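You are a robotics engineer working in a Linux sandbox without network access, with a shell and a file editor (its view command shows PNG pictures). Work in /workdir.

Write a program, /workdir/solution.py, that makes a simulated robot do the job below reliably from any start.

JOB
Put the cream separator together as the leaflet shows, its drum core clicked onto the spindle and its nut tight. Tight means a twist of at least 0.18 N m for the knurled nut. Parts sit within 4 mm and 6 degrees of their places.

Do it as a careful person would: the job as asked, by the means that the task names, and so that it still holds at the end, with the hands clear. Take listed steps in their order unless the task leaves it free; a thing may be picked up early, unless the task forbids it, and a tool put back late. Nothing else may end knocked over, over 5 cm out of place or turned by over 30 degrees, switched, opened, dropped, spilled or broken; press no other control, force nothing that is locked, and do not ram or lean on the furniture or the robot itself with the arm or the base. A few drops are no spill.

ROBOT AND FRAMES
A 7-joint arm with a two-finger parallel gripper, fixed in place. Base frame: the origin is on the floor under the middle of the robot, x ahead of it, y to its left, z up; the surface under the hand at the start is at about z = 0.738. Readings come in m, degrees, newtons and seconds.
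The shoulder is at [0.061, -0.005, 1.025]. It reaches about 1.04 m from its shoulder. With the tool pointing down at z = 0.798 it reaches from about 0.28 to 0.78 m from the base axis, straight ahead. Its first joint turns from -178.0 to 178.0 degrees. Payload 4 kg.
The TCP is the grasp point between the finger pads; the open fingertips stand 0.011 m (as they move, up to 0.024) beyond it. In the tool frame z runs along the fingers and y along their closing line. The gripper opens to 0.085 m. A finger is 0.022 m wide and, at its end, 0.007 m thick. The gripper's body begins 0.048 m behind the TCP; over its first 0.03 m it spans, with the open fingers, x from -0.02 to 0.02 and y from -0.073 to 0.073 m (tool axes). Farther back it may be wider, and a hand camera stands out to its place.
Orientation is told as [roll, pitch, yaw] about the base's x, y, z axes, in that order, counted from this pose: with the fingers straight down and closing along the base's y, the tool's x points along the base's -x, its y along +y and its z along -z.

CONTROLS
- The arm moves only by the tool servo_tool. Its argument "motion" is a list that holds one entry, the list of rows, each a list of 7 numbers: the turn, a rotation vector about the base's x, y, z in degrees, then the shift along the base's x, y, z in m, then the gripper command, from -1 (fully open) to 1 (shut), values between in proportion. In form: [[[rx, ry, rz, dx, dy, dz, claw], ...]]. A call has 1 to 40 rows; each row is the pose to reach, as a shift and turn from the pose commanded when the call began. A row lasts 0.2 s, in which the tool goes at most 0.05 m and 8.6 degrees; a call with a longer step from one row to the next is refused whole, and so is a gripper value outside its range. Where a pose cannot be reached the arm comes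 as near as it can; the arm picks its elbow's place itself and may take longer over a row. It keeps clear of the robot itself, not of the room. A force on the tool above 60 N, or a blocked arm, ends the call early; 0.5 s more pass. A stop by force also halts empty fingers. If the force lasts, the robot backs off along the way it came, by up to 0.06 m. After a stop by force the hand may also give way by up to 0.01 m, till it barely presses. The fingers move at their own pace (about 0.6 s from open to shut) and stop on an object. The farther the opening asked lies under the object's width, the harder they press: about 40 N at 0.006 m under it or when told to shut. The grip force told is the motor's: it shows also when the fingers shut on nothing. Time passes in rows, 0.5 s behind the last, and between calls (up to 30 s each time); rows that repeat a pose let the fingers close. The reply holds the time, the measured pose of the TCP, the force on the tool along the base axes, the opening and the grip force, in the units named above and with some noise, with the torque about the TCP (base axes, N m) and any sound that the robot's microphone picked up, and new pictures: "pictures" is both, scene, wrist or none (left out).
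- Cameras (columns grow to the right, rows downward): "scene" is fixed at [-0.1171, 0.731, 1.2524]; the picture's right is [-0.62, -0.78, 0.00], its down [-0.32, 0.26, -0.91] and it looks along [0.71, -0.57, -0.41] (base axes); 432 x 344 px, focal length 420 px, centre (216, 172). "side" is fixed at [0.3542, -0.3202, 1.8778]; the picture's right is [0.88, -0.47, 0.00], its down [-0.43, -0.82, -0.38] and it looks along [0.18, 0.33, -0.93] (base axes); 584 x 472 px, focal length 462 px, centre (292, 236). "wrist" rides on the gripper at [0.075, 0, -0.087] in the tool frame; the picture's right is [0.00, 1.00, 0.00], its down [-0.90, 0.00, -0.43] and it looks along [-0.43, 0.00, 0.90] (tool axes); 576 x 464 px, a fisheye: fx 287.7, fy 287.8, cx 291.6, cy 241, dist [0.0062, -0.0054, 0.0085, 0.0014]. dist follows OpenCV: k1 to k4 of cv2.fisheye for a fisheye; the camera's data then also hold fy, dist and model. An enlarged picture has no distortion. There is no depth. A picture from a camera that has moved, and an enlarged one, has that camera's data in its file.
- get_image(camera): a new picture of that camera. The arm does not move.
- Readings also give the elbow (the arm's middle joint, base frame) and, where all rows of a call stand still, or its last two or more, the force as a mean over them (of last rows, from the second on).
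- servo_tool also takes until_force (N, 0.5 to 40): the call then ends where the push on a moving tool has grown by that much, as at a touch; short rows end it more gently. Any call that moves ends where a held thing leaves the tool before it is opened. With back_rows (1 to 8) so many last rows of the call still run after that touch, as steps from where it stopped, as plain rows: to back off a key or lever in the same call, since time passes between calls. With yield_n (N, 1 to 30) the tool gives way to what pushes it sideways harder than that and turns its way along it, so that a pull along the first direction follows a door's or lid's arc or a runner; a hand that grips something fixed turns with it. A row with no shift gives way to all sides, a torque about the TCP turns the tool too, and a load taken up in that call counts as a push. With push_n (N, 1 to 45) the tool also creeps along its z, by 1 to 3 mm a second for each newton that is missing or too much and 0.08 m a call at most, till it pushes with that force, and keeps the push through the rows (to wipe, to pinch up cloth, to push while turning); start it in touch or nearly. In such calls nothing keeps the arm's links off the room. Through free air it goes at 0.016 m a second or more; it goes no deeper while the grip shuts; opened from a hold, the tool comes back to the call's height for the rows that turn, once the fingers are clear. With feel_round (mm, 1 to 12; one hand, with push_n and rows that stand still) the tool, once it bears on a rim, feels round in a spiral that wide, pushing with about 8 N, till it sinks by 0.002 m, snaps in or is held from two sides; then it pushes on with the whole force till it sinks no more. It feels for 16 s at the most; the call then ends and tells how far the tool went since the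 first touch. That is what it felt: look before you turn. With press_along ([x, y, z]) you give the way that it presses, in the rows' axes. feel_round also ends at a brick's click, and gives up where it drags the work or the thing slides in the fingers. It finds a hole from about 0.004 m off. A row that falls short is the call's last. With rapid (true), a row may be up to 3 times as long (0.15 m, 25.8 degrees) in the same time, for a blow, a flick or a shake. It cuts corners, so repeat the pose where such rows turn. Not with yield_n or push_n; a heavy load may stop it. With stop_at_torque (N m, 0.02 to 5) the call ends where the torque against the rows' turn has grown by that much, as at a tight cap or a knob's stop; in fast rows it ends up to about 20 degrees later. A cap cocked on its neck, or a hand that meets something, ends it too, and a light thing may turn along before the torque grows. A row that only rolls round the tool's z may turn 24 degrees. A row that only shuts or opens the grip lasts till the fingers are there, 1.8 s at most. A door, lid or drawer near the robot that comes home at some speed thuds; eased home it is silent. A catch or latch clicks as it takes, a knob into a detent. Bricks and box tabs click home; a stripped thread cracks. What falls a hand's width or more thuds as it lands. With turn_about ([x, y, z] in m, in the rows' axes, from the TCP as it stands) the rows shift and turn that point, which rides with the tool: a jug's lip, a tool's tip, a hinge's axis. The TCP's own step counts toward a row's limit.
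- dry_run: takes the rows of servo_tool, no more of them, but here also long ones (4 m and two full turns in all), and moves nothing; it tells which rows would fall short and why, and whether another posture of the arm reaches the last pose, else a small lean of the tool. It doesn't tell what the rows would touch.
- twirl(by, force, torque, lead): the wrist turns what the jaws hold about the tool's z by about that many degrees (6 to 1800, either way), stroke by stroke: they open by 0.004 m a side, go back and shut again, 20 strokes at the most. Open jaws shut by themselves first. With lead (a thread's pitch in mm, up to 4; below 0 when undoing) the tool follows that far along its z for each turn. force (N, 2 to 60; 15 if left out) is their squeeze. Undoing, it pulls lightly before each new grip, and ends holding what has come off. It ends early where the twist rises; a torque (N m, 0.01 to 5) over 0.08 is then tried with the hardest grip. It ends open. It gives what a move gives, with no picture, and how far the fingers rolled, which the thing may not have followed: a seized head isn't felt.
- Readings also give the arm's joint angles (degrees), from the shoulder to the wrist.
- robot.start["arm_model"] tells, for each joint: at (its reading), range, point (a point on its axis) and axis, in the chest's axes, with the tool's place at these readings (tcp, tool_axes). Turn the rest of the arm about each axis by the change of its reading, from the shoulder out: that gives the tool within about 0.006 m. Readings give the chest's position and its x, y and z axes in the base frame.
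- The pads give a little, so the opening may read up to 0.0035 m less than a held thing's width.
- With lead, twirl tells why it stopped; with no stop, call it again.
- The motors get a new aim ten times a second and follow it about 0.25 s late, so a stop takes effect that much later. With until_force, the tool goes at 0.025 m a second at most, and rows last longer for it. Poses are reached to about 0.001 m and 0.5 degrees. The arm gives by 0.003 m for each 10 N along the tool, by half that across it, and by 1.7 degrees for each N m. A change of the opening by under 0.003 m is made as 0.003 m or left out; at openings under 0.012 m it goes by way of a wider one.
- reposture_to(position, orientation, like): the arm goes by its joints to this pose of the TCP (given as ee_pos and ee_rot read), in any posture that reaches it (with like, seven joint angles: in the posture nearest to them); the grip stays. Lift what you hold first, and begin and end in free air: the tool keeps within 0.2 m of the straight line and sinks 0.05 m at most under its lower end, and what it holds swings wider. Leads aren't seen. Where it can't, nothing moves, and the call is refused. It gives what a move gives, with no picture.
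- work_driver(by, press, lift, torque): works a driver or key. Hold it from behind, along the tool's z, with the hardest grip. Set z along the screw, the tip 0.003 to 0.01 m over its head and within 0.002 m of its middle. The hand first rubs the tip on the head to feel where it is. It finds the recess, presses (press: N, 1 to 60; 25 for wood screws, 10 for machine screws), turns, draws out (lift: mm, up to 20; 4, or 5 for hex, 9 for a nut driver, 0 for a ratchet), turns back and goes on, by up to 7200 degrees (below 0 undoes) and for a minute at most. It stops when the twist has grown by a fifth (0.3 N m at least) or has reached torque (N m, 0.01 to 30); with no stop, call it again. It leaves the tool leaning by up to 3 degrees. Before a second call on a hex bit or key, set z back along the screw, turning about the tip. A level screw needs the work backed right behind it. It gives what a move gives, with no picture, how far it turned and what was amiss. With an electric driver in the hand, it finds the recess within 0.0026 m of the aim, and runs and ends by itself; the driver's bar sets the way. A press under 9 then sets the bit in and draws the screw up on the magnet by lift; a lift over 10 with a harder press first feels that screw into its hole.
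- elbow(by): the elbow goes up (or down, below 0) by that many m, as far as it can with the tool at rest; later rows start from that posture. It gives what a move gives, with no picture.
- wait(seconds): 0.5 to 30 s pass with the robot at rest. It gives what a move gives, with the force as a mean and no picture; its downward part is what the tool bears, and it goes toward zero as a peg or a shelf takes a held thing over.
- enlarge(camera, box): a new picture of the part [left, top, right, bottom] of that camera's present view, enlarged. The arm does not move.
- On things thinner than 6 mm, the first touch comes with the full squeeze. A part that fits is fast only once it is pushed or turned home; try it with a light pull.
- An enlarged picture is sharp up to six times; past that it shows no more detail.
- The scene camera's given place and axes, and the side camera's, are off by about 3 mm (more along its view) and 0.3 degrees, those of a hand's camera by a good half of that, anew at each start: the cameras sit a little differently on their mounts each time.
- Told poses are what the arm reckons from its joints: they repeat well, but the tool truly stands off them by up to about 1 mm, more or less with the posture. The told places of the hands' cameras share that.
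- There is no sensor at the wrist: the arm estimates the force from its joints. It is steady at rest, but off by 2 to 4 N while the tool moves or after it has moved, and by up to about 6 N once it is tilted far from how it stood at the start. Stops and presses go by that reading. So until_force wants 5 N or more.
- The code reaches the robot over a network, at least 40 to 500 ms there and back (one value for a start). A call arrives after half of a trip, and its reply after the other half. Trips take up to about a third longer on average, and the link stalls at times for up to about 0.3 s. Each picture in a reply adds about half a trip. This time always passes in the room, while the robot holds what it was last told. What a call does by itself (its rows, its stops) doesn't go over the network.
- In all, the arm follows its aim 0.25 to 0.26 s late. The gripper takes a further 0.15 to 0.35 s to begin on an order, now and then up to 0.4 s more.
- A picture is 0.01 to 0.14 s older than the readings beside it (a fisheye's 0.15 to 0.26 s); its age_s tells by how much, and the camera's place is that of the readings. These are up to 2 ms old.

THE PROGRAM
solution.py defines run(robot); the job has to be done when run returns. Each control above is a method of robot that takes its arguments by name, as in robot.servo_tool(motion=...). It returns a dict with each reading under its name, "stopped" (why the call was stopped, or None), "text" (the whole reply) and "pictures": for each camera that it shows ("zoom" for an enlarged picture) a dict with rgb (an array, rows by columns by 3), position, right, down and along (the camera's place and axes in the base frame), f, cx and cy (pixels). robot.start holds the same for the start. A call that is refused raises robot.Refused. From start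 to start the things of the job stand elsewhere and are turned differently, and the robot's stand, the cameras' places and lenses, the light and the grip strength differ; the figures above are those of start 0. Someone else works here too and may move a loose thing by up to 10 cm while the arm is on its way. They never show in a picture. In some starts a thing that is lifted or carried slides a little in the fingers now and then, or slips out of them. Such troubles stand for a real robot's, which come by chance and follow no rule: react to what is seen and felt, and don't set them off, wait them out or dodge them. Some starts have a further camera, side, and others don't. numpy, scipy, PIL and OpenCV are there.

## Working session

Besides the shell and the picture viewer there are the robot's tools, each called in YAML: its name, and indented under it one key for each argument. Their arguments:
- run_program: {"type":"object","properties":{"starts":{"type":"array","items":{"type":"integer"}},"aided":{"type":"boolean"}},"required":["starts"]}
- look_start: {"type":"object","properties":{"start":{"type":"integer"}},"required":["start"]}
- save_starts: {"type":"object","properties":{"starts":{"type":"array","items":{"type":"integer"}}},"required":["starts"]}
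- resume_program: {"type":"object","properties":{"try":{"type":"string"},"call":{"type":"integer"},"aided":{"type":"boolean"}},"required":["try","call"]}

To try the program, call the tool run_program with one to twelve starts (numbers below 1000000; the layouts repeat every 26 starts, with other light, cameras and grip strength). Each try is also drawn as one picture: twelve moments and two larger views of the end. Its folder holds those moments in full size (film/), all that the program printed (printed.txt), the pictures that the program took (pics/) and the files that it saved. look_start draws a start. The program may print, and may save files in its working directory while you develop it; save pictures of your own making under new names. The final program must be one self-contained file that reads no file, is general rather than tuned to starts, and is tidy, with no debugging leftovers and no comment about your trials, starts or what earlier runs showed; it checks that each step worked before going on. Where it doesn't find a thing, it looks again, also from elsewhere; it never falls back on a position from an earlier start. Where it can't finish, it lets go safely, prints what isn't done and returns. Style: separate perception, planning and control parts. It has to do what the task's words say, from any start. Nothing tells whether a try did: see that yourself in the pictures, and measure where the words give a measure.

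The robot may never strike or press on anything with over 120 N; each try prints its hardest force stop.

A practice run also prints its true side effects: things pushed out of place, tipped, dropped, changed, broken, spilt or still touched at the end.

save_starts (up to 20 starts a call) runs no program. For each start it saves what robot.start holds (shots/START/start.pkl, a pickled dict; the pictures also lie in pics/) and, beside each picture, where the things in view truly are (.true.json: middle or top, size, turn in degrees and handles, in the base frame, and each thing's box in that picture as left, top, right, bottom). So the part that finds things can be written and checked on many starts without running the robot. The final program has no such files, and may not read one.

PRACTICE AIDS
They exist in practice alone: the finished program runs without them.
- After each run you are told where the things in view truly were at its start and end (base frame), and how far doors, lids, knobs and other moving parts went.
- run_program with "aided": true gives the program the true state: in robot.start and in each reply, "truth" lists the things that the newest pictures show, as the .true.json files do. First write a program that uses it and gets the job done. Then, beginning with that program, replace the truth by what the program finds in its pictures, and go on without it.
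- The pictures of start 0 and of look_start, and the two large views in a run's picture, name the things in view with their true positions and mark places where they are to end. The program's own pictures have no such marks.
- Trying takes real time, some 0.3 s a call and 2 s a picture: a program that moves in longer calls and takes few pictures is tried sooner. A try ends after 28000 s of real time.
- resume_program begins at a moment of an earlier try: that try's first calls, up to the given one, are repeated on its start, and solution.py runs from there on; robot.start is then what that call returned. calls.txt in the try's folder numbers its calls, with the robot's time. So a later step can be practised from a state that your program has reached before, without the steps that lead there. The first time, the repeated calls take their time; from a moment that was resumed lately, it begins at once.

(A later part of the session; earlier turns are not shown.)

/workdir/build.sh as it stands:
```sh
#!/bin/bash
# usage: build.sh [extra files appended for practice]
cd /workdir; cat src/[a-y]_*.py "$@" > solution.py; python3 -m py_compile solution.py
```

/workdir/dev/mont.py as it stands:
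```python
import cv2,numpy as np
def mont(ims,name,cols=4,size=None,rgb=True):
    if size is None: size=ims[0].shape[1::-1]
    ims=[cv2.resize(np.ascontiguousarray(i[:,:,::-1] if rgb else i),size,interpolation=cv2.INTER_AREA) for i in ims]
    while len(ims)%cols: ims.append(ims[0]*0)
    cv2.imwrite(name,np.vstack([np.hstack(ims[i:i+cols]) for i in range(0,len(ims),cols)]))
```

```bash
cd /workdir && cat src/e_planning.py
```

```text
# ----------------------------------------------------------------------------------------------
# Planning
# ----------------------------------------------------------------------------------------------

UPPER_ARM, FOREARM, WRIST_TO_TCP = 0.421, 0.314, 0.31
FINGERS_DOWN = np.diag([1.0, -1.0, -1.0])


def hand_axes(heading, lean=0.0, roll=0.0):
    """Fingers down and the camera toward the heading; a lean points the fingers that way too."""
    return turn(Z, heading) @ turn(X, roll) @ turn(Y, -lean) @ FINGERS_DOWN


def arm_coordinates(hand):
    """Radius, bearing, height, twist of the wrist and tilt: the arm moves simply along these."""
    toward, tilt = bearing(hand.p), swing(-Z, hand.R[:, 2])
    twist = wrap(heading_of(tilt.T @ hand.R[:, 0]) - toward)
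    return np.array([level_distance(hand.p, SHOULDER), toward, hand.p[2], twist,
                     *turn(Z, -toward) @ Rotation.from_matrix(tilt).as_rotvec()])


def hand_at(coordinates):
    radius, toward, height, twist = coordinates[:4]
    tilt = Rotation.from_rotvec(turn(Z, toward) @ coordinates[4:]).as_matrix()
    return Pose(polar(radius, toward, height), tilt @ hand_axes(toward + twist))


def between(start, end, shares):
    """Hand poses on the way from start to end, never twisting through the wrist's stop."""
    a, b = arm_coordinates(start), arm_coordinates(end)
    return [hand_at(a + share * (b - a)) for share in shares]


def in_reach(hand, spare=0.015):
    """Whether the arm, with its elbow up, holds that pose with its joints clear of their stops."""
    wrist = hand.p - WRIST_TO_TCP * hand.R[:, 2] - SHOULDER
    stretch = np.linalg.norm(wrist)
    if not 0.27 < stretch < UPPER_ARM + FOREARM - spare or np.hypot(*wrist[:2]) < 0.15:
        return False
    hinge = unit(np.cross(wrist, Z))
    rise = np.arccos((UPPER_ARM ** 2 + stretch ** 2 - FOREARM ** 2) / (2 * UPPER_ARM * stretch))
    forearm = unit(wrist - UPPER_ARM * turn(hinge, np.degrees(rise)) @ unit(wrist))
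    bend = angle_between(forearm, hand.R[:, 2])
    twist = angle_between(np.cross(hand.R[:, 2], forearm), hand.R[:, 1])
    return 8 < bend < 110 and twist < 160 and abs(arm_coordinates(hand)[3]) < 160


def viewpoint(point, distance, heading, lean, slant):
    """The hand pose from which the camera sees a point, looking slant degrees along the heading."""
    axes = hand_axes(heading, lean)
    eye = point + distance * turn(Z, heading) @ turn(Y, -slant) @ Z
    return Pose(eye - axes @ CAMERA.p, axes)


@dataclass
class Hold:
    """A way to pinch a part, in mm: the radius and height of the place, the part's width there,
    and the height under which the fingertips would meet the part."""

    radius: float
    height: float
    width: float
    floor: float
    slope: float = 0.0
    angles: tuple = range(0, 360, 15)
    play: float = 7.0  # the gap between each pad and the part as the hand comes and goes
    cost: float = 0.0


OFF_THE_TUBE = range(-45, 226, 15)
HOLDS = {
    CORE: [Hold(0, 74, 19.2, 60)],
    DISC: [Hold(0, 25.5, 30, 21.3)],
    HOOD: [Hold(0, 64.5, 32, 60.3)],
    NUT: [Hold(0, 6.5, 34, 1.8)],
    MILK_SPOUT: [Hold(64, 22, 5, 12, play=5, angles=OFF_THE_TUBE)],
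    CREAM_SPOUT: [Hold(64, 22, 5, 12, play=5, angles=OFF_THE_TUBE)],
    CHAMBER: [Hold(0, 56, 76, 45), Hold(36, 60, 4, 49, cost=3)],
    FLOAT: [Hold(0, 20, 14, 14, play=5.5)],
    HOPPER: [Hold(79.5, 63, 3, 48, slope=14)],
    STOPPER: [Hold(0, 88, 11.2, 78, angles=(0, 180)), Hold(0, 88, 30.8, 78, angles=(90, 270))],
}
LEANS = (0, 10, -10, 20, -20, 30, -30, 38, 45, -45, 52, 60, -60)
HOVER = 0.022
LOW_LIFT = 0.012
UNKNOWN_HEIGHT = 0.29


@dataclass
class Grip:
    """The hand's pose in a part's frame, and the openings on the part and clear of it."""

    hand: Pose
    width: float
    opening: float
    cost: float


def grips(thing, table):
    """All the grips on a thing that rests on the table, whether or not there is room for them."""
    upright = thing.pose.tilt < 30
    for hold in HOLDS[thing.shape]:
        width, depth = hold.width * MM, (hold.height - hold.floor) * MM
        opening = min(width + 2 * hold.play * MM, FULL_OPENING)
        floor = thing.pose(hold.floor * MM * Z)[2] if upright else table + 1.8 * MM
        corners = np.array([(x, 0, fingertip(width)) for x in (-11 * MM, 11 * MM)])
        sides = (0, 180) if hold.radius else (0,)
        for angle, side, lean in itertools.product(hold.angles, sides, LEANS):
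            frame = thing.pose * Pose(R=turn(Z, angle))
            wall = frame * Pose(np.array([0, hold.radius, hold.height]) * MM, turn(X, -hold.slope))
            axes = wall.R @ hand_axes(side, lean)
            toward_low_corner = np.clip(-axes[2, 0] / 0.3, -1, 1) * max(10 * MM - depth, 0)
            hand = Pose(wall.p, axes) * Pose([-toward_low_corner, 0, depth - fingertip(width)])
            hand = hand.shifted(max(floor - hand(corners)[:, 2].min(), 0)
                                * (wall.R[:, 2] if upright else Z))
            yield Grip(thing.pose.inverse() * hand, width, opening, hold.cost + abs(lean) / 12)


@functools.lru_cache(maxsize=None)
def hand_skin(opening):
    """Points on the hand, and the least gap that each has to keep: the pads may come closest."""
    fingers = finger_blocks(opening)
    skins = [(block.skin(spacing), gap) for blocks, spacing, gap in (
        (fingers[:2], 4 * MM, 0.3 * MM), (fingers[2:], 8 * MM, 2 * MM),
        ([PALM, *WRIST_BLOCKS], 12 * MM, 6 * MM)) for block in blocks]
    return (np.vstack([points for points, _ in skins]),
            np.concatenate([np.full(len(points), gap) for points, gap in skins]))


def alike(thing):
    """The thing in each of the poses in which it looks the same."""
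    return [Thing(thing.shape, thing.pose * Pose(R=turn(Z, angle)))
            for angle in np.arange(0, 360, thing.shape.period or 15)]


def upward(hand):
    """The way up from a grip that stays between the pads, for each metre of height."""
    way = Z - hand.R[2, 1] * hand.R[:, 1]
    return way / way[2]


def hover(thing, grip):
    """The pose over a grip at which the fingertips are clear of the thing."""
    hand = thing.pose * grip.hand
    lowest = hand(hand_skin(grip.opening)[0])[:, 2].min()
    return hand.shifted((thing.top + HOVER - lowest) * upward(hand))


def poke(point):
    """The most upright pose in reach from which the shut fingertips press down on a point."""
    hands = [Pose(point, hand_axes(bearing(point), lean))
             * Pose([min(lean, 8) * MM, 0, -fingertip(0)]) for lean in (0, 8, 14, 20, 26)]
    return next((hand for hand in hands if in_reach(hand.shifted(HOVER * Z), 0.02)), hands[-1])


def gap_to(things, points, least=0.0):
    """By how much the points are farther from the things than they have to be."""
    gaps = np.ones(len(points))
    for thing in things:
        near = np.linalg.norm(points - thing.middle, axis=1) < thing.shape.size + 0.03
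        gaps[near] = np.minimum(gaps[near], thing.distance(points[near]))
    return np.min(gaps - least)


def skyline(things, margin):
    """A map of the height of the things within a margin of each cell."""
    heights = np.zeros(Chart.SIZE, np.float32)
    for thing in things:
        points = thing.pose(thing.shape.fine_points)
        columns, rows = np.rint(Chart.cells(points)).astype(int).T
        np.maximum.at(heights, (rows % Chart.SIZE[0], columns % Chart.SIZE[1]), points[:, 2])
    return cv2.dilate(heights, Chart.disc(margin))


def twist_cost(hand):
    return (arm_coordinates(hand)[3] / 120) ** 2


@dataclass
class Transfer:
    """How to take a thing to a goal. aside is the level way by which it is first drawn out from
    under or beside something."""

    grip: Grip
    aside: np.ndarray
    goal: Thing
    cost: float


class Bench:
    """What is known of the workplace: the stack built so far, the loose things, the table top."""

    def __init__(self, housing):
        self.housing = housing
        self.table = housing.pose.p[2]
        self.stack = [housing]
        self.loose = []
        self.top = np.zeros(Chart.SIZE, np.uint8)
        self.from_edge = self.from_unknown = None

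    def widen_top(self, top):
        self.top = self.top | top
        self.from_edge = -signed_distance(self.top) * Chart.CELL
        self.from_unknown = signed_distance(Chart.beyond(self.top)) * Chart.CELL

    def after(self, seats):
        """The bench as it will be once those seats are filled."""
        later = copy.copy(self)
        later.stack = self.stack + seats
        later.loose = [thing for thing in self.loose
                       if all(thing.shape is not seat.shape for seat in seats)]
        return later

    def others(self, thing=None):
        return [other for other in self.loose + self.stack if other is not thing]

    def on_stack(self, thing):
        return level_distance(thing.pose.p, self.housing.pose.p) < 0.03

    def rise_over(self, goal):
        """How far over its goal a part is brought before it is let down."""
        top = max(thing.top for thing in self.stack) if self.on_stack(goal) else self.table
        return top + HOVER - goal.points[:, 2].min()

    def crowding(self, things, points, least=0.0):
        """The cost of coming near the things or the unknown: infinite where one is touched."""
        gap = gap_to(things, points, least)
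        low = points[points[:, 2] < self.table + UNKNOWN_HEIGHT]
        unknown = Chart.read(self.from_unknown, low).min(initial=1.0)
        if gap < 0:
            return np.inf
        return 4 * max(1 - gap / 0.016, 0) ** 3 + 4 * max(1 - unknown / 0.025, 0) ** 2

    def cost_at(self, thing, grip, rise):
        """How awkward a grip is, with the way so far up from it: infinite if it can't be done."""
        hand = thing.pose * grip.hand
        if not (in_reach(hand) and in_reach(hand.shifted(rise * Z))):
            return np.inf
        skin, least = hand_skin(grip.opening)
        points = hand(skin)
        if np.min(points[:, 2] - least) < self.table or gap_to(self.stack, points, least) < 0:
            return np.inf
        beside = [other for other in self.others(thing)
                  if not (self.on_stack(thing) and other in self.stack)]
        return self.crowding(beside, points, least) + twist_cost(hand) + (not in_reach(hand, 0.03))

    def landing(self, goal, grip, limit=np.inf):
        """The cost of setting a part down in that grip, and the goal as it is best turned."""
        best, rise = None, self.rise_over(goal)
        for turned in sorted(alike(goal), key=lambda thing: twist_cost(thing.pose * grip.hand)):
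            if twist_cost(turned.pose * grip.hand) < limit:
                cost = self.cost_at(turned, grip, rise)
                limit, best = (cost, turned) if cost < limit else (limit, best)
        return limit, best

    def ways_out(self, thing, rising):
        """The level ways that a thing can be drawn before it goes up, each with its cost."""
        away, others = heading_of(thing.middle - self.housing.pose.p), self.others(thing)
        if self.on_stack(thing):
            return [(0.0, np.zeros(3))]
        ways = [(rising(thing.points), np.zeros(3))]
        for length, angle in itertools.product((0.02, 0.045, 0.08), range(-90, 91, 30)):
            aside = length * turn(Z, away + angle)[:, 0]
            swept_points = [thing.points + LOW_LIFT * Z + share * aside for share in (0.4, 0.7, 1)]
            worse = self.crowding(others, np.vstack(swept_points)) - self.crowding([], thing.points)
            ways.append((0.8 + 8 * length + max(worse, 0) + rising(swept_points[-1]), aside))
        return sorted(ways, key=lambda way: way[0])[:8]

    def transfer(self, thing, goal):
        """The best way to take a thing to a goal in one grip, or None."""
        others = self.others(thing)
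        skylines = [(cost, skyline(others, margin * MM))
                    for cost, margin in ((np.inf, 3), (2.5, 7), (1.0, 16))]

        def rising(points):
            return 0.0 if self.on_stack(thing) else sum(
                cost for cost, tops in skylines if np.any(Chart.read(tops, points) > points[:, 2]))

        best, ways = Transfer(None, None, None, np.inf), self.ways_out(thing, rising)
        for grip in sorted(grips(thing, self.table), key=lambda grip: grip.cost):
            if grip.cost + ways[0][0] >= best.cost:
                break
            hand, (skin, least) = thing.pose * grip.hand, hand_skin(grip.opening)
            points, up = hand(skin), hover(thing, grip).p - hand.p
            taking = grip.cost + self.cost_at(thing, grip, up[2])
            if taking + ways[0][0] >= best.cost or gap_to([thing], points, least) < 0:
                continue
            setting, turned = self.landing(goal, grip, best.cost - taking - ways[0][0])
            for cost, aside in ways if turned else ():
                cost += taking + setting + rising(points + aside)
                if aside.any() and cost < best.cost:
                    cost += max(self.crowding(others, points + aside / 2 + lift, least)
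                                for lift in (LOW_LIFT * Z, up))
                if cost < best.cost and in_reach(hand.shifted(up + aside)):
                    best = Transfer(grip, aside, turned, cost)
        return best if best.grip else None

    def free_places(self, thing, seats):
        """The thing standing at roomy places on the table, the handiest first. They are clear of
        all that will be built on the seats."""
        taken = (skyline(self.others(thing) + seats, 3 * MM) > 0).astype(np.uint8)
        room = np.minimum(signed_distance(taken) * Chart.CELL, self.from_edge)
        places = []
        for radius, toward in itertools.product(np.arange(0.36, 0.66, 0.025), range(-90, 140, 3)):
            place = polar(radius, toward, self.table)
            from_stack = level_distance(place, self.housing.pose.p)
            if Chart.read(room, place) < thing.shape.radius + 0.01 or from_stack < 0.15:
                continue
            for yaw in (0, 60, -60, 120, -120) if thing.shape.period else (0,):
                axes = turn(Z, thing.pose.yaw + toward - bearing(thing.middle) + yaw)
                placed = Thing(thing.shape, Pose(place, axes))
                gap = Chart.read(room, placed.points).min()
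                if gap > 0.012:
                    places.append((level_distance(place, thing.middle) + abs(yaw) / 2000
                                   - 8 * min(gap, 0.06) - 2 * min(from_stack, 0.24), placed))
        return [placed for _, placed in sorted(places, key=lambda place: place[0])]

    def stopover(self, thing, seats):
        """The best way to stand a thing where it is easy to take again, or None."""
        plans = (self.transfer(thing, place) for place in self.free_places(thing, seats)[:24:3])
        return min(itertools.islice(filter(None, plans), 3),
                   key=lambda plan: plan.cost, default=None)

    def route(self, start, end, skin):
        """Hand poses from start to end: up, over all that stands between, and down.

        skin holds points on the hand and its load, in the tool frame.
        """
        safe = np.maximum(skyline(self.others(), 14 * MM), self.table + STOPPER.height) + 0.02
        safe[self.from_unknown < -8 * MM] = self.table + UNKNOWN_HEIGHT
        shares, routes = np.linspace(0, 1, 61), []
        for inward in (0, 0.06, 0.12, 0.2, 0.28):
            way = np.linspace(arm_coordinates(start), arm_coordinates(end), len(shares))
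            way[:, 0] -= inward * (1 - (2 * shares - 1) ** 4)
            needed = way[:, 2] + [np.max(Chart.read(safe, points) - points[:, 2], initial=0)
                                  for points in (hand_at(place)(skin) for place in way)]
            way[:, 2] = np.minimum(np.maximum.accumulate(needed),
                                   np.maximum.accumulate(needed[::-1])[::-1])
            way[:, 2] = np.max(way[:, 2] - 0.4 * np.abs(shares[:, None] - shares), axis=1)
            poses = [start, *map(hand_at, way), end]
            length = sum(np.linalg.norm(b.p - a.p) for a, b in zip(poses, poses[1:]))
            routes.append((length + sum(not in_reach(pose, 0.005) for pose in poses), poses[1:]))
        return min(routes, key=lambda route: route[0])[1]
```

```bash
cd /workdir && cat src/g_control.py
```

```text
# ----------------------------------------------------------------------------------------------
# Control
# ----------------------------------------------------------------------------------------------

TOLD_ZERO = np.diag([-1.0, 1.0, -1.0])
ROW_TIME, MOST_ROWS = 0.2, 40


class Setback(Exception):
    """A step didn't work out, and may be tried again."""


class Arm:
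    """The arm and its gripper, with the newest readings.

    aim is the pose that the arm was last told to hold. After a stop it isn't known, so it is
    reckoned anew from the readings at the ends of the next moves through free air.
    """

    def __init__(self, robot):
        self.robot = robot
        self.heard = []
        self.claw = -1.0
        self.take(robot.start)

    def take(self, reply, aim=None):
        axes = Rotation.from_euler("xyz", reply["ee_rot"], degrees=True).as_matrix() @ TOLD_ZERO
        self.pose = Pose(reply["ee_pos"], axes)
        self.force = np.array(reply["contact_force"], float)
        self.opening = reply["gripper_width"]
        if reply.get("heard"):
            self.heard.append(str(reply["heard"]))
        if aim is None or reply["stopped"]:
            self.aim, self.readings = self.pose, 0
        else:
            self.aim = aim
        return reply

    def follow(self, poses, **options):
        """Runs through the poses, one to a row. Tells why it stopped early, if it did."""
        for first in range(0, len(poses), MOST_ROWS):
            stretch = poses[first:first + MOST_ROWS]
            rows = [[*np.degrees(step[3:]), *step[:3], self.claw]
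                    for step in map(self.aim.step_to, stretch)]
            reply = self.robot.servo_tool(motion=[np.array(rows).tolist()], **options)
            if self.take(reply, stretch[-1])["stopped"]:
                return reply["stopped"]
        return None

    def move(self, *stations, speed=0.18, rest=0):
        """Goes through free air by way of the stations, easing off and in."""
        way = [self.aim]
        for end in stations:
            way += between(way[-1], end, np.linspace(0, 1, 2 + 20 // len(stations))[1:])
        efforts = np.cumsum([0] + [
            max(np.linalg.norm(b.p - a.p) / (speed * ROW_TIME),
                Rotation.from_matrix(b.R @ a.R.T).magnitude() / np.radians(7.5), 1e-6)
            for a, b in zip(way, way[1:])])
        steps = np.r_[0.3, 0.7, np.ones(int(efforts[-1])), 0.7, 0.3] if efforts[-1] > 0.5 else [1]
        marks = np.cumsum(steps) / np.sum(steps) * efforts[-1]
        columns = np.transpose([arm_coordinates(pose) for pose in way])
        rows = np.transpose([np.interp(marks, efforts, column) for column in columns])
        stopped = self.follow([*map(hand_at, rows)] + [stations[-1]] * rest)
        if stopped or np.linalg.norm(self.aim.p - self.pose.p) > 0.02:
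            self.aim, self.readings = self.pose, 0
            raise Setback(stopped or "the arm fell short")
        self.readings += 1
        share = max(1 / self.readings, 0.15)
        self.aim = self.aim.nudged(share * self.aim.step_to(self.pose), self.aim.p)

    def feel_to(self, hand, force=8, step=3 * MM):
        """Goes straight to that pose, unless it meets that force. Tells how far short it ends."""
        count = int(np.linalg.norm(hand.p - self.aim.p) / step) + 2
        places = np.linspace(self.aim.p, hand.p, count)
        self.follow([Pose(place, hand.R) for place in places[1:]], until_force=force)
        return (hand.p - self.pose.p) @ unit(hand.p - places[0])

    def ease(self):
        """Stops pressing down."""
        self.follow([self.aim.shifted(max(self.pose.p[2] - self.aim.p[2], 0) * Z)])

    def ask_opening(self, opening):
        """Sets the opening that the fingers take during the next move."""
        self.claw = float(np.clip(1 - 2 * opening / FULL_OPENING, -1, 1))

    def grip(self, opening):
        self.ask_opening(opening)
        self.follow([self.aim])

    def screw(self, degrees, torque, lead):
        """Turns what is between the fingers. Tells whether the twist rose to that torque."""
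        reply = self.take(self.robot.twirl(by=degrees, force=20, torque=torque, lead=lead))
        self.ask_opening(self.opening)
        return "torque asked for" in (reply["stopped"] or "")

    def unwind(self, hands):
        """Goes to the first of the poses that it can, with the elbow up and the wrist in the middle
        of its range."""
        for hand in hands:
            angles = Rotation.from_matrix(hand.R @ TOLD_ZERO).as_euler("xyz", degrees=True)
            with contextlib.suppress(self.robot.Refused):
                return self.take(self.robot.reposture_to(
                    position=hand.p.tolist(), orientation=angles.tolist(),
                    like=[bearing(hand.p), 10, 0, 90, 0, 60, 0]))
        raise Setback("the arm finds no way into a working posture")


class Eye:
    """Takes pictures with the hand camera."""

    def __init__(self, arm):
        self.arm = arm
        self.mount = Pose()
        self.lens = Lens(arm.robot.start["pictures"]["wrist"])

    def wide(self):
        picture = self.arm.robot.get_image(camera="wrist")["pictures"]["wrist"]
        return View(picture, self.arm.opening, self.mount)

    def close(self, points, margin=8):
        """An enlarged picture that holds the points."""
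        pixels = self.lens((self.arm.pose * CAMERA * self.mount).local(points))
        low, high = (np.clip(corner, 0, self.lens.size)
                     for corner in (pixels.min(0) - margin, pixels.max(0) + margin))
        half = np.maximum((high - low) / 2, 48)
        middle = np.clip((low + high) / 2, half, self.lens.size - half)
        box = np.r_[middle - half, middle + half].astype(int).tolist()
        picture = self.arm.robot.enlarge(camera="wrist", box=box)["pictures"]["zoom"]
        return View(picture, self.arm.opening, self.mount)
```

```bash
cd /workdir && cat src/h_job.py; cat src/z_debug.py
```

```text
# ----------------------------------------------------------------------------------------------
# Job
# ----------------------------------------------------------------------------------------------

# The leaflet: each part, its foot's height in mm over the housing's, its turn from the label.
LEAFLET = [(CORE, 78, 0), (DISC, 87.3, 0), (DISC, 99.3, 0), (DISC, 111.3, 0), (HOOD, 86, 0),
           (NUT, 155, 0), (MILK_SPOUT, 89, -90), (CREAM_SPOUT, 115, 90), (CHAMBER, 141, 0),
           (FLOAT, 178, 0), (HOPPER, 207, 0), (STOPPER, 211, 90)]
# How far over its seat a part rests until it is pressed or screwed home.
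UNFASTENED = {CORE: 2 * MM, NUT: 5 * MM, STOPPER: 13 * MM}
NUT_TORQUE, NUT_LEAD = 0.3, 1.5
MOST_PUSH = 49
ATTEMPTS = 7
SEEN = 0.5  # the match above which a close look has found a part


def misfit(thing, seat):
    """How far a thing is off its seat: under 1 if it sits well."""
    off = seat.pose.local(thing.pose.p)
    yaw = wrap(thing.pose.yaw - seat.pose.yaw, seat.shape.period) if seat.shape.period else 0
    return max(np.hypot(*off[:2]) / (3 * MM), abs(off[2]) / (3.2 * MM), thing.pose.tilt / 4,
               abs(yaw) / 3)


class Job:
    """Builds the separator part by part."""

    def __init__(self, robot):
        self.arm = Arm(robot)
        self.eye = Eye(self.arm)
        self.bench = None
        self.seats = []        # the seats that are still empty, in the leaflet's order
        self.load = None       # the shape and grip of the part in the hand
        self.rounds = 0        # how often the table was searched

    # Looking

    def scan(self, stations, height):
        """Wide views from these radii and bearings."""
        views = []
        for radius, toward in stations:
            self.arm.move(Pose(polar(radius, toward, height), hand_axes(toward, 25)), rest=1)
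            views.append(self.eye.wide())
        return views

    def find_housing(self):
        bearings, views = (40, 10, 65, -20, -45, 90, -70), []
        self.arm.unwind(Pose(polar(radius, toward, TOLD_TABLE + height), hand_axes(toward, 25))
                        for radius, height in ((0.36, 0.3), (0.44, 0.26), (0.44, 0.38))
                        for toward in bearings)
        for toward in bearings:
            views += self.scan([(0.36, toward)], TOLD_TABLE + 0.3)
            housing = spot_housing(views, TOLD_TABLE) if len(views) > 1 else None
            if housing and housing.match > 0.4:
                return housing
        raise Setback("the motor housing is nowhere to be seen")

    def set_up(self):
        """Finds the housing and its label, and learns how the camera sits on the hand."""
        housing = self.find_housing()
        toward, rim = bearing(housing.pose.p), housing.pose(HOUSING.height * Z)
        self.arm.move(viewpoint(housing.middle, 0.36, toward, 35, 35), rest=1)
        label = self.eye.close(housing.points)
        pads = self.eye.close(self.arm.pose(OPEN_PADS.points), 20)
        views = []
        for distance, twist, lean, slant in ((0.26, -80, 35, 25), (0.18, -80, 5, 0),
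                                             (0.17, 0, 25, 10), (0.18, 80, 5, 0),
                                             (0.26, 80, 35, 25)):
            hand = viewpoint(rim, distance, toward + twist, lean, slant)
            if in_reach(hand):
                self.arm.move(hand, rest=1)
                views.append(self.eye.close(housing.points[HOUSING.points[:, 2] > 0.07]))
        self.eye.mount, housing = calibrate(housing, views, pads)
        label.camera = label.told * self.eye.mount
        faced = face_housing(label, housing)
        if housing.match < 0.5 or faced.match < 0.3:
            raise Setback("the motor housing and its label can't be made out")
        self.bench = Bench(faced)
        self.seats = [Thing(shape, faced.pose * Pose(height * MM * Z, turn(Z, yaw)))
                      for shape, height, yaw in LEAFLET]

    def search_table(self):
        """Finds the loose things afresh, from other places each time."""
        bench, toward = self.bench, bearing(self.bench.housing.pose.p)
        shift, spread = ((0, 1), (0.04, 0.85), (-0.03, 1.2))[self.rounds % 3]
        self.rounds += 1
        stations = [(radius + shift, toward + aside * spread) for radius, aside in (
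            (0.36, 4), (0.36, -18), (0.36, -42), (0.62, -42), (0.62, -20), (0.62, 2), (0.62, 22),
            (0.36, 28))]
        height = max(bench.table + 0.31, bench.stack[-1].top + 0.06)
        self.arm.ask_opening(FULL_OPENING)
        if bench.top.any():
            self.go(Pose(polar(*stations[0], height), hand_axes(stations[0][1], 25)))
        chart = Chart(self.scan(stations, height))
        wanted = [seat.shape for seat in self.seats] + [STAND]
        bench.loose = take_stock(chart, bench.table, wanted, bench.stack)
        bench.widen_top(chart.table_top(bench.table, bench.loose + [bench.housing]))

    def inspect(self, expected):
        """Looks at a part from two sides. Tells how it stands, or None if it isn't there."""
        top, views = expected.pose(expected.shape.height * Z), []
        self.arm.ask_opening(FULL_OPENING)
        for twist in (-50, 50):
            self.go(viewpoint(top, 0.19 + expected.shape.size / 2, bearing(top) + twist, 35, 22))
            views.append(self.eye.close(expected.points, 20))
        thing = fit_freely(expected, views, self.bench.stack)
        sunk = self.seats[0].pose.p[2] - thing.pose.p[2]
        return thing if thing.match > SEEN and sunk < 5 * MM else None

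    def look_at_load(self):
        """Sees how the part sits in the hand, and notes that grip."""
        shape, grip = self.load
        guess = Thing(shape, self.arm.pose * grip.hand.inverse())
        thing = fit_in_hand(guess, self.arm.pose, self.eye.close(guess.points, 25))
        if not self.holding() or thing.match < SEEN:
            raise Setback(f"the {shape.name} isn't in the hand as it was taken")
        self.load = shape, replace(grip, hand=thing.pose.inverse() * self.arm.pose)
        return thing

    # Handling

    def holding(self):
        return self.load is not None and self.arm.opening > 1.2 * MM

    def go(self, hand):
        """Takes the hand and its load to that pose, over whatever is in the way."""
        opening = self.load[1].opening if self.load else FULL_OPENING
        skin = [hand_skin(opening)[0][::3], hand_skin(0.0)[0][::9]]
        if self.load:
            skin.append(self.load[1].hand.local(self.load[0].points))
        self.arm.move(*self.bench.route(self.arm.aim, hand, np.vstack(skin)), rest=1)

    def pick(self, thing, plan):
        arm, bench, grip = self.arm, self.bench, plan.grip
        arm.ask_opening(grip.opening)
        self.go(hover(thing, grip).shifted(plan.aside))
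        seen = fit_again(thing, self.eye.close(thing.points, 15), bench.others(thing))
        if seen.match < SEEN:
            raise Setback(f"the {thing.shape.name} isn't where it was")
        hand, over = seen.pose * grip.hand, hover(seen, grip)
        arm.move(over, over.shifted(-0.014 * upward(hand)), speed=0.06)
        if arm.feel_to(hand) > 3 * MM:
            raise Setback(f"the fingers met something on their way to the {thing.shape.name}")
        arm.grip(0)
        if abs(arm.opening - grip.width) > 3.5 * MM or arm.opening < 1.2 * MM:
            arm.grip(grip.opening)
            raise Setback(f"the fingers didn't close on the {thing.shape.name}")
        bench.loose.remove(thing)
        self.load = thing.shape, grip
        lift = bench.rise_over(seen) if bench.on_stack(seen) else LOW_LIFT
        arm.move(hand.shifted(lift * Z), hand.shifted(lift * Z + plan.aside),
                 hand.shifted((lift + 0.01) * Z + plan.aside), speed=0.04)

    def put(self, goal):
        """Lets the load down onto the goal, lets go of it and draws the hand up."""
        arm, rise = self.arm, self.bench.rise_over(goal)
        self.go((goal.pose * self.load[1].hand).shifted(rise * Z))
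        for aside in np.vstack([np.zeros((2, 3)), 1.3 * MM * spokes(4)]):
            self.look_at_load()
            hand = (goal.pose * self.load[1].hand).shifted(aside)
            if not in_reach(hand, 0):
                raise Setback(f"the {goal.shape.name} has turned too far in the hand")
            arm.move(hand.shifted((rise - 0.008) * Z), hand.shifted((rise - 0.017) * Z), speed=0.04)
            if arm.feel_to(hand.shifted(-2 * MM * Z)) > 3.7 * MM:
                if self.look_at_load().pose.p[2] > goal.pose.p[2] + 2 * MM:
                    arm.move(arm.aim.shifted((hand.p[2] + rise - arm.aim.p[2]) * Z), speed=0.04)
                    continue
            self.let_go()
            arm.move(arm.aim.shifted(0.05 * upward(arm.aim)), speed=0.06)
            return
        raise Setback(f"the {goal.shape.name} doesn't go down into its place")

    def let_go(self):
        self.arm.ease()
        self.arm.grip(self.load[1].opening)
        self.load = None

    def carry(self, thing, plan):
        if plan is None:
            raise Setback(f"there is no way to take the {thing.shape.name}")
        self.pick(thing, plan)
        self.put(plan.goal)
        if not self.bench.on_stack(plan.goal):
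            self.bench.loose.insert(0, plan.goal)

    def recover(self):
        """Gets the hand empty and up, and forgets where the loose things were."""
        arm = self.arm
        arm.move(arm.aim.shifted(0.03 * Z), speed=0.04)
        if self.holding():
            shape, grip = self.load
            held = Thing(shape, arm.pose * grip.hand.inverse())
            for place in self.bench.free_places(held, self.seats):
                _, turned = self.bench.landing(place, grip)
                if turned:
                    self.go((turned.pose * grip.hand).shifted(0.04 * Z))
                    arm.feel_to((turned.pose * grip.hand).shifted(-0.005 * Z))
                    break
            self.let_go()
            arm.move(arm.aim.shifted(0.05 * Z), speed=0.06)
        self.load = None

    # Fastening

    def upright_hand(self, point):
        return Pose(point, hand_axes(bearing(point)))

    def press(self, thing, is_home):
        """Presses on a part's top with shut fingers, harder and harder, until it is home."""
        arm, touch = self.arm, poke(thing.pose(thing.shape.height * Z))
        arm.ask_opening(0)
        self.go(touch.shifted(HOVER * Z))
        arm.move(touch.shifted(0.004 * Z), speed=0.06)
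        for depth in np.arange(4, 65, 4) * MM:
            home = is_home(touch.p[2] - arm.pose.p[2])
            stopped = arm.follow([touch.shifted((left - depth) * Z) for left in (2 * MM, 0)])
            if home or stopped or arm.force[2] > MOST_PUSH:
                break
        arm.move(touch.shifted(HOVER * Z), speed=0.06)

    def click_core(self, core):
        self.press(core, lambda sunk: self.clicked())
        if not self.clicked():
            raise Setback("the drum core didn't click")

    def push_stopper(self, stopper):
        way = stopper.pose.p[2] - self.seats[0].pose.p[2]
        self.press(stopper, lambda sunk: sunk > way - 2 * MM)

    def clicked(self):
        return any("snap" in sound or "click" in sound for sound in self.arm.heard)

    def tighten_nut(self, nut):
        arm, hold = self.arm, HOLDS[NUT][0]
        hand = self.upright_hand(nut.pose.p + (hold.floor * MM + fingertip(hold.width * MM)) * Z)
        arm.ask_opening((hold.width + 2 * hold.play) * MM)
        self.go(hand.shifted(0.035 * Z))
        arm.move(hand.shifted(0.015 * Z), speed=0.06)
        if arm.feel_to(hand) > 3 * MM:
            raise Setback("the fingers met something on their way to the nut")
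        tight = any(arm.screw(1800, NUT_TORQUE, NUT_LEAD) for _ in range(3))
        arm.move(arm.aim.shifted(0.04 * Z), speed=0.06)
        if not tight:
            raise Setback("the nut doesn't get tight")

    # Steps

    def find(self, shape):
        if all(thing.shape is not shape for thing in self.bench.loose):
            self.search_table()
        for thing in self.bench.loose:
            if thing.shape is shape:
                return thing
        raise Setback(f"the {shape.name} is nowhere to be seen")

    def make_room(self):
        """Moves away each part that the stack would shut in by the time that it is due."""
        for index, seat in list(enumerate(self.seats))[1:]:
            thing = self.find(seat.shape)
            if level_distance(thing.middle, seat.pose.p) < 0.25:
                later = self.bench.after(self.seats[:index]).transfer(thing, seat)
                if later is None or later.cost > 8:
                    plan = self.bench.stopover(thing, self.seats)
                    if plan and (later is None or plan.cost < later.cost - 3):
                        self.carry(thing, plan)

    def bring(self, rest):
        """Brings a part onto the stack, by way of the table if one grip won't do."""
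        thing = self.find(rest.shape)
        plan = self.bench.transfer(thing, rest)
        if plan is None:
            self.carry(thing, self.bench.stopover(thing, self.seats))
            thing = self.find(rest.shape)
            plan = self.bench.transfer(thing, rest)
        self.arm.heard.clear()
        self.carry(thing, plan)

    def fit_part(self, seat, again):
        """One attempt at a step of the leaflet; again tells that an earlier one went wrong."""
        rest = Thing(seat.shape, seat.pose.shifted(UNFASTENED.get(seat.shape, 0) * Z))
        thing = self.inspect(rest) if again else None
        if again:
            self.search_table()
        if thing is None or min(misfit(thing, rest), misfit(thing, seat)) > 1:
            if thing:
                self.bench.loose.insert(0, thing)
            elif seat.shape in (MILK_SPOUT, HOPPER):
                self.make_room()
            self.bring(rest)
            thing = self.inspect(rest)
        if thing and seat.shape in UNFASTENED and misfit(thing, rest) < 2.5:
            {CORE: self.click_core, NUT: self.tighten_nut, STOPPER: self.push_stopper}[seat.shape](thing)
            thing = self.inspect(seat)
        if thing is None or misfit(thing, seat) > 1:
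            raise Setback(f"the {seat.shape.name} doesn't sit as it should")
        self.bench.stack.append(self.seats.pop(0))

    def persist(self, step):
        for attempt in range(ATTEMPTS):
            try:
                return step(attempt > 0)
            except (Setback, self.arm.robot.Refused) as trouble:
                print(f"Setback: {trouble}.")
                self.recover()
        raise Setback("too many setbacks")

    def build(self):
        self.persist(lambda again: self.set_up())
        while self.seats:
            self.persist(functools.partial(self.fit_part, self.seats[0]))


def run(robot):
    job = Job(robot)
    try:
        job.build()
    except (Setback, robot.Refused) as trouble:
        left = [seat.shape for seat in job.seats] or [shape for shape, _, _ in LEAFLET]
        print(f"Not done ({trouble}):", ", ".join(shape.name for shape in left))
    else:
        print("The cream separator is put together.")


import pickle as _pk, time as _tm, builtins as _bi
LOG = []
def note(*a):
    open('notes.txt', 'a').write(' '.join('[' + ' '.join('%.1f' % v for v in x) + ']' if isinstance(x, np.ndarray) else ('%.2f' % x if isinstance(x, float) else str(x)) for x in a) + '\n')
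def print(*a):
    note('!!', *a); _bi.print(*[str(x)[:110] for x in a])
_view_init = View.__init__
def _vi(self, picture, opening, mount):
    _view_init(self, picture, opening, mount)
    self.index = len(LOG)
    LOG.append(dict(picture, w=opening, mount=(mount.p, mount.R), fits=[]))
View.__init__ = _vi
def mark(view, thing, label=''):
    LOG[view.index]['fits'].append((label, thing.shape.name, thing.pose.p, thing.pose.R, thing.match))
def rv(R): return Rotation.from_matrix(R).as_rotvec(degrees=True)
def _wrap(owner, name, after):
    f = owner[name] if isinstance(owner, dict) else getattr(owner, name)
    def g(*a, **k):
        t0 = _tm.process_time(); r = f(*a, **k); _S['dt'] = _tm.process_time() - t0; after(r, *a, **k); return r
    owner.__setitem__(name, g) if isinstance(owner, dict) else setattr(owner, name, g)
_S = {}
def _take(r, s, reply, aim=None):
    _S['reply'] = reply
    if 'joint angles' in reply and aim is None: note('  joints', np.array(reply['joint angles']))
    if 'fingers rolled' in reply: note('  twirl t', reply['t'], reply['fingers rolled'], reply['strokes'], s.pose.p * 1e3, reply['stopped'], reply.get('heard', ''))
_wrap(Arm, 'take', _take)
_wrap(Arm, 'follow', lambda r, s, poses, **o: note('    t', _S['reply']['t'], 'n', len(poses), 'feel' if o else '', 'p', s.pose.p * 1e3, 'err', (s.pose.p - poses[-1].p) * 1e3, 'F', s.force, 'w %.1f' % (s.opening * 1e3), (r or '')[:75], 'HEARD ' + str(_S['reply']['heard']) if _S['reply'].get('heard') else ''))
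def _co(h):
    c = arm_coordinates(h); return 'r%.2f tw%.0f lean%.0f' % (c[0], c[3], np.degrees(np.linalg.norm(c[4:])))
_wrap(Bench, 'transfer', lambda r, s, t, g: note('plan', t.shape.name, 'stack' if s.on_stack(g) else 'table', 'n', len(s.stack), *(['None'] if r is None else [_co(t.pose * r.grip.hand), '->', _co(r.goal.pose * r.grip.hand), 'aside', r.aside * 1e3, 'cost', float(r.cost)]), 'cpu', _S['dt']))
_G = globals()
_wrap(_G, 'fit_again', lambda r, t, v, o: (mark(v, r, 'pick'), note('  seen', v.index, (r.pose.p - t.pose.p) * 1e3, wrap(r.pose.yaw - t.pose.yaw), 'm', r.match)))
_wrap(_G, 'fit_in_hand', lambda r, g, h, v: (mark(v, r, 'held'), note('  held', v.index, (r.pose(g.pose.local(h(.016 * Z))) - h(.016 * Z)) @ h.R * 1e3, rv(r.pose.R @ g.pose.R.T) @ h.R, 'm', r.match)))
_wrap(_G, 'fit_freely', lambda r, g, V, o: ([mark(v, r, 'insp') for v in V], note('  insp', g.shape.name, V[0].index, (r.pose.p - g.pose.p) * 1e3, 'tilt', r.pose.tilt, 'yaw', wrap(r.pose.yaw - g.pose.yaw), 'm', r.match, 'cpu', _S['dt'])))
_wrap(_G, 'take_stock', lambda r, c, *a: note('stock', c.views[0].index, *['%s %.0f,%.0f %.2f' % (t.shape.name.split()[-1], *t.pose.p[:2] * 1e3, t.match) for t in r], 'cpu', _S['dt']))
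_wrap(_G, 'spot_housing', lambda r, *a: r and note('spot housing', r.pose.p * 1e3, r.match))
_wrap(_G, 'face_housing', lambda r, v, h: (mark(v, r, 'label'), note('housing', r.pose.p * 1e3, r.pose.yaw, r.match, h.match)))
_run = run
def run(robot):
    try: _run(robot)
    finally:
        note('end cpu', _tm.process_time(), 'pictures', len(LOG))
        _pk.dump(LOG, open('log.pkl', 'wb'))
```

```bash
cd /workdir && ls; ls runs | tail -30; ls dev dev/my | head -120; cat dev/ed.py dev/lib.py dev/show.py dev/showm.py truth.py; df -h . | tail -1
```

```text
__pycache__
build.sh
dev
my
pics
runs
shots
solution.py
src
start0
truth.py
006_start0
007_start0
008_start0
008_start9
009_start0
009_start12
009_start13
009_start18
009_start3
009_start9
010_start0
011_start0
011_start18
011_start3
012_start0
012_start18
012_start3
012_start9
013_start0
013_start1
014_start10
014_start11
014_start12
014_start2
014_start3
014_start4
014_start5
014_start6
014_start7
014_start8
dev:
_e.py
_r.py
_r2.py
ba.py
basic.py
cam.py
centres0.pkl
det.py
det2.py
ed.py
gather.py
heldstat.py
lib.py
mont.py
pads.py
prof.py
prof2.py
refine.py
rims.py
rz.py
show.py
showm.py
t_survey.py
t_try.py
yaws.py
import glob
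def sub(old,new,count=1):
    hits=[p for p in glob.glob('/workdir/src/*.py') if old in open(p).read()]
    assert len(hits)==1,(len(hits),old[:60])
    s=open(hits[0]).read(); assert s.count(old)==count,(s.count(old),old[:60]); open(hits[0],'w').write(s.replace(old,new))
def span(start,end,new):
    hits=[p for p in glob.glob('/workdir/src/[a-y]*.py') if start in open(p).read()]
    assert len(hits)==1,(len(hits),start)
    s=open(hits[0]).read(); assert s.count(start)==1,start; a=s.index(start); b=s.index(end,a+1) if end else len(s); open(hits[0],'w').write(s[:a]+new+s[b:])
import glob,pickle,time
for _f in sorted(glob.glob('/workdir/src/[a-y]_*.py')): exec(compile(open(_f).read(),_f,'exec'))
from mont import mont
def mountpose(m): return Pose(np.array(m[:3])*1e-3,Rotation.from_rotvec(np.array(m[3:])*1e-3).as_matrix())
def draw(view,things,others=(),scale=1):
    im=cv2.resize(view.rgb.astype(np.uint8),None,fx=scale,fy=scale,interpolation=cv2.INTER_CUBIC)
    for t in things:
        for tr in lay_over(t,[view],[o for o in others if o is not t]):
            for p,h in zip(tr.pixels,tr.hits()): cv2.circle(im,(int((p[0]+.5)*scale*8-4),int((p[1]+.5)*scale*8-4)),7,(0,255,0) if h else (255,0,255),-1,cv2.LINE_AA,3)
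    return im
from lib import *
import sys
def load(run):
    d=glob.glob(f'/workdir/runs/{run}')[0]; return pickle.load(open(d+'/log.pkl','rb'))
SH={s.name:s for s in list(globals().values()) if isinstance(s,Shape)}
def vw(p): return View(p,p['w'],Pose(*p['mount']))
if __name__=='__main__':
    L=load(sys.argv[1]); ims=[]; sel=sys.argv[2].split(','); size=int(sys.argv[3]) if len(sys.argv)>3 else 320
    for i,p in enumerate(L):
        if str(i) in sel or any(f[0] in sel for f in p['fits']):
            im=draw(vw(p),[Thing(SH[f[1]],Pose(f[2],f[3])) for f in p['fits'][-1:] if len(sys.argv)<5])
            im=cv2.copyMakeBorder(im,0,576-im.shape[0],0,576-im.shape[1],0)
            cv2.putText(im,f"{i} "+' '.join('%s %.2f'%(f[0],f[4]) for f in p['fits'][-1:]),(5,28),0,1,(255,255,0),2); ims.append(im)
    mont(ims,'/workdir/my/t.jpg',min(len(ims),1800//size),(size,size))
from show import *
# usage: showm.py size raw|fit run:idx,idx run:idx ...
size=int(sys.argv[1]); ims=[]
for a in sys.argv[3:]:
    run,idx=a.split(':'); L=load(run.replace('s','_start'))
    for i in map(int,idx.split(',')):
        p=L[i]
        im=draw(vw(p),[Thing(SH[f[1]],Pose(f[2],f[3])) for f in p['fits'][-1:] if sys.argv[2]=='fit'])
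        im=cv2.copyMakeBorder(im,0,576-im.shape[0],0,576-im.shape[1],0)
        cv2.putText(im,f"{run} {i} "+' '.join('%s %.2f'%(f[0],f[4]) for f in p['fits'][-1:]),(5,28),0,1,(255,255,0),2); ims.append(im)
    del L
mont(ims,'/workdir/my/t.jpg',min(len(ims),1800//size),(size,size))
import json,numpy as np
def truth(s):
    out=[]
    for c in ('side','scene','wrist'):
        try: t=json.load(open(f'/workdir/shots/{s}/pics/000_{c}.true.json'))['things']
        except FileNotFoundError: continue
        for o in t:
            if not any(o['name']==p['name'] and np.allclose(o.get('centre',0),p.get('centre',0),atol=.003) for p in out): out.append(o)
    return out
if __name__=='__main__':
    import collections
    D=collections.defaultdict(list)
    for s in range(26):
        T=truth(s)
        for o in T: D[o['name']].append(o)
        print(s,len(T),T[0]['foot_top_z'][0],end=' | ')
    print()
    for n,L in D.items():
        c=np.array([o['centre'] for o in L]); r=np.hypot(c[:,0],c[:,1]); a=np.degrees(np.arctan2(c[:,1],c[:,0]))
        print(n,len(L),'x',c[:,0].min(),c[:,0].max(),'y',c[:,1].min(),c[:,1].max(),'r %.2f %.2f'%(r.min(),r.max()),'a %.0f %.0f'%(a.min(),a.max()),set(tuple(o['size']) for o in L),set(o['tilt'] for o in L))
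/dev/vda        252G  5.0G   77G   7% /ls: cannot access 'dev/my': No such file or directory
```

View /workdir/start0/pics/000_scene.png

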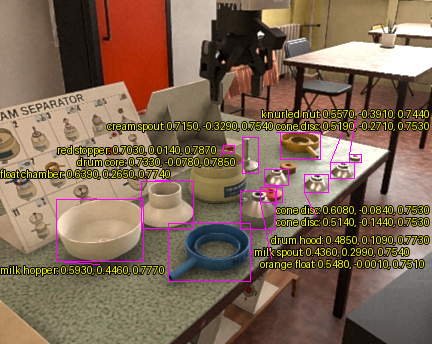

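```bash
cd /workdir && ./build.sh src/z_debug.py
```

```text
(no output)
```

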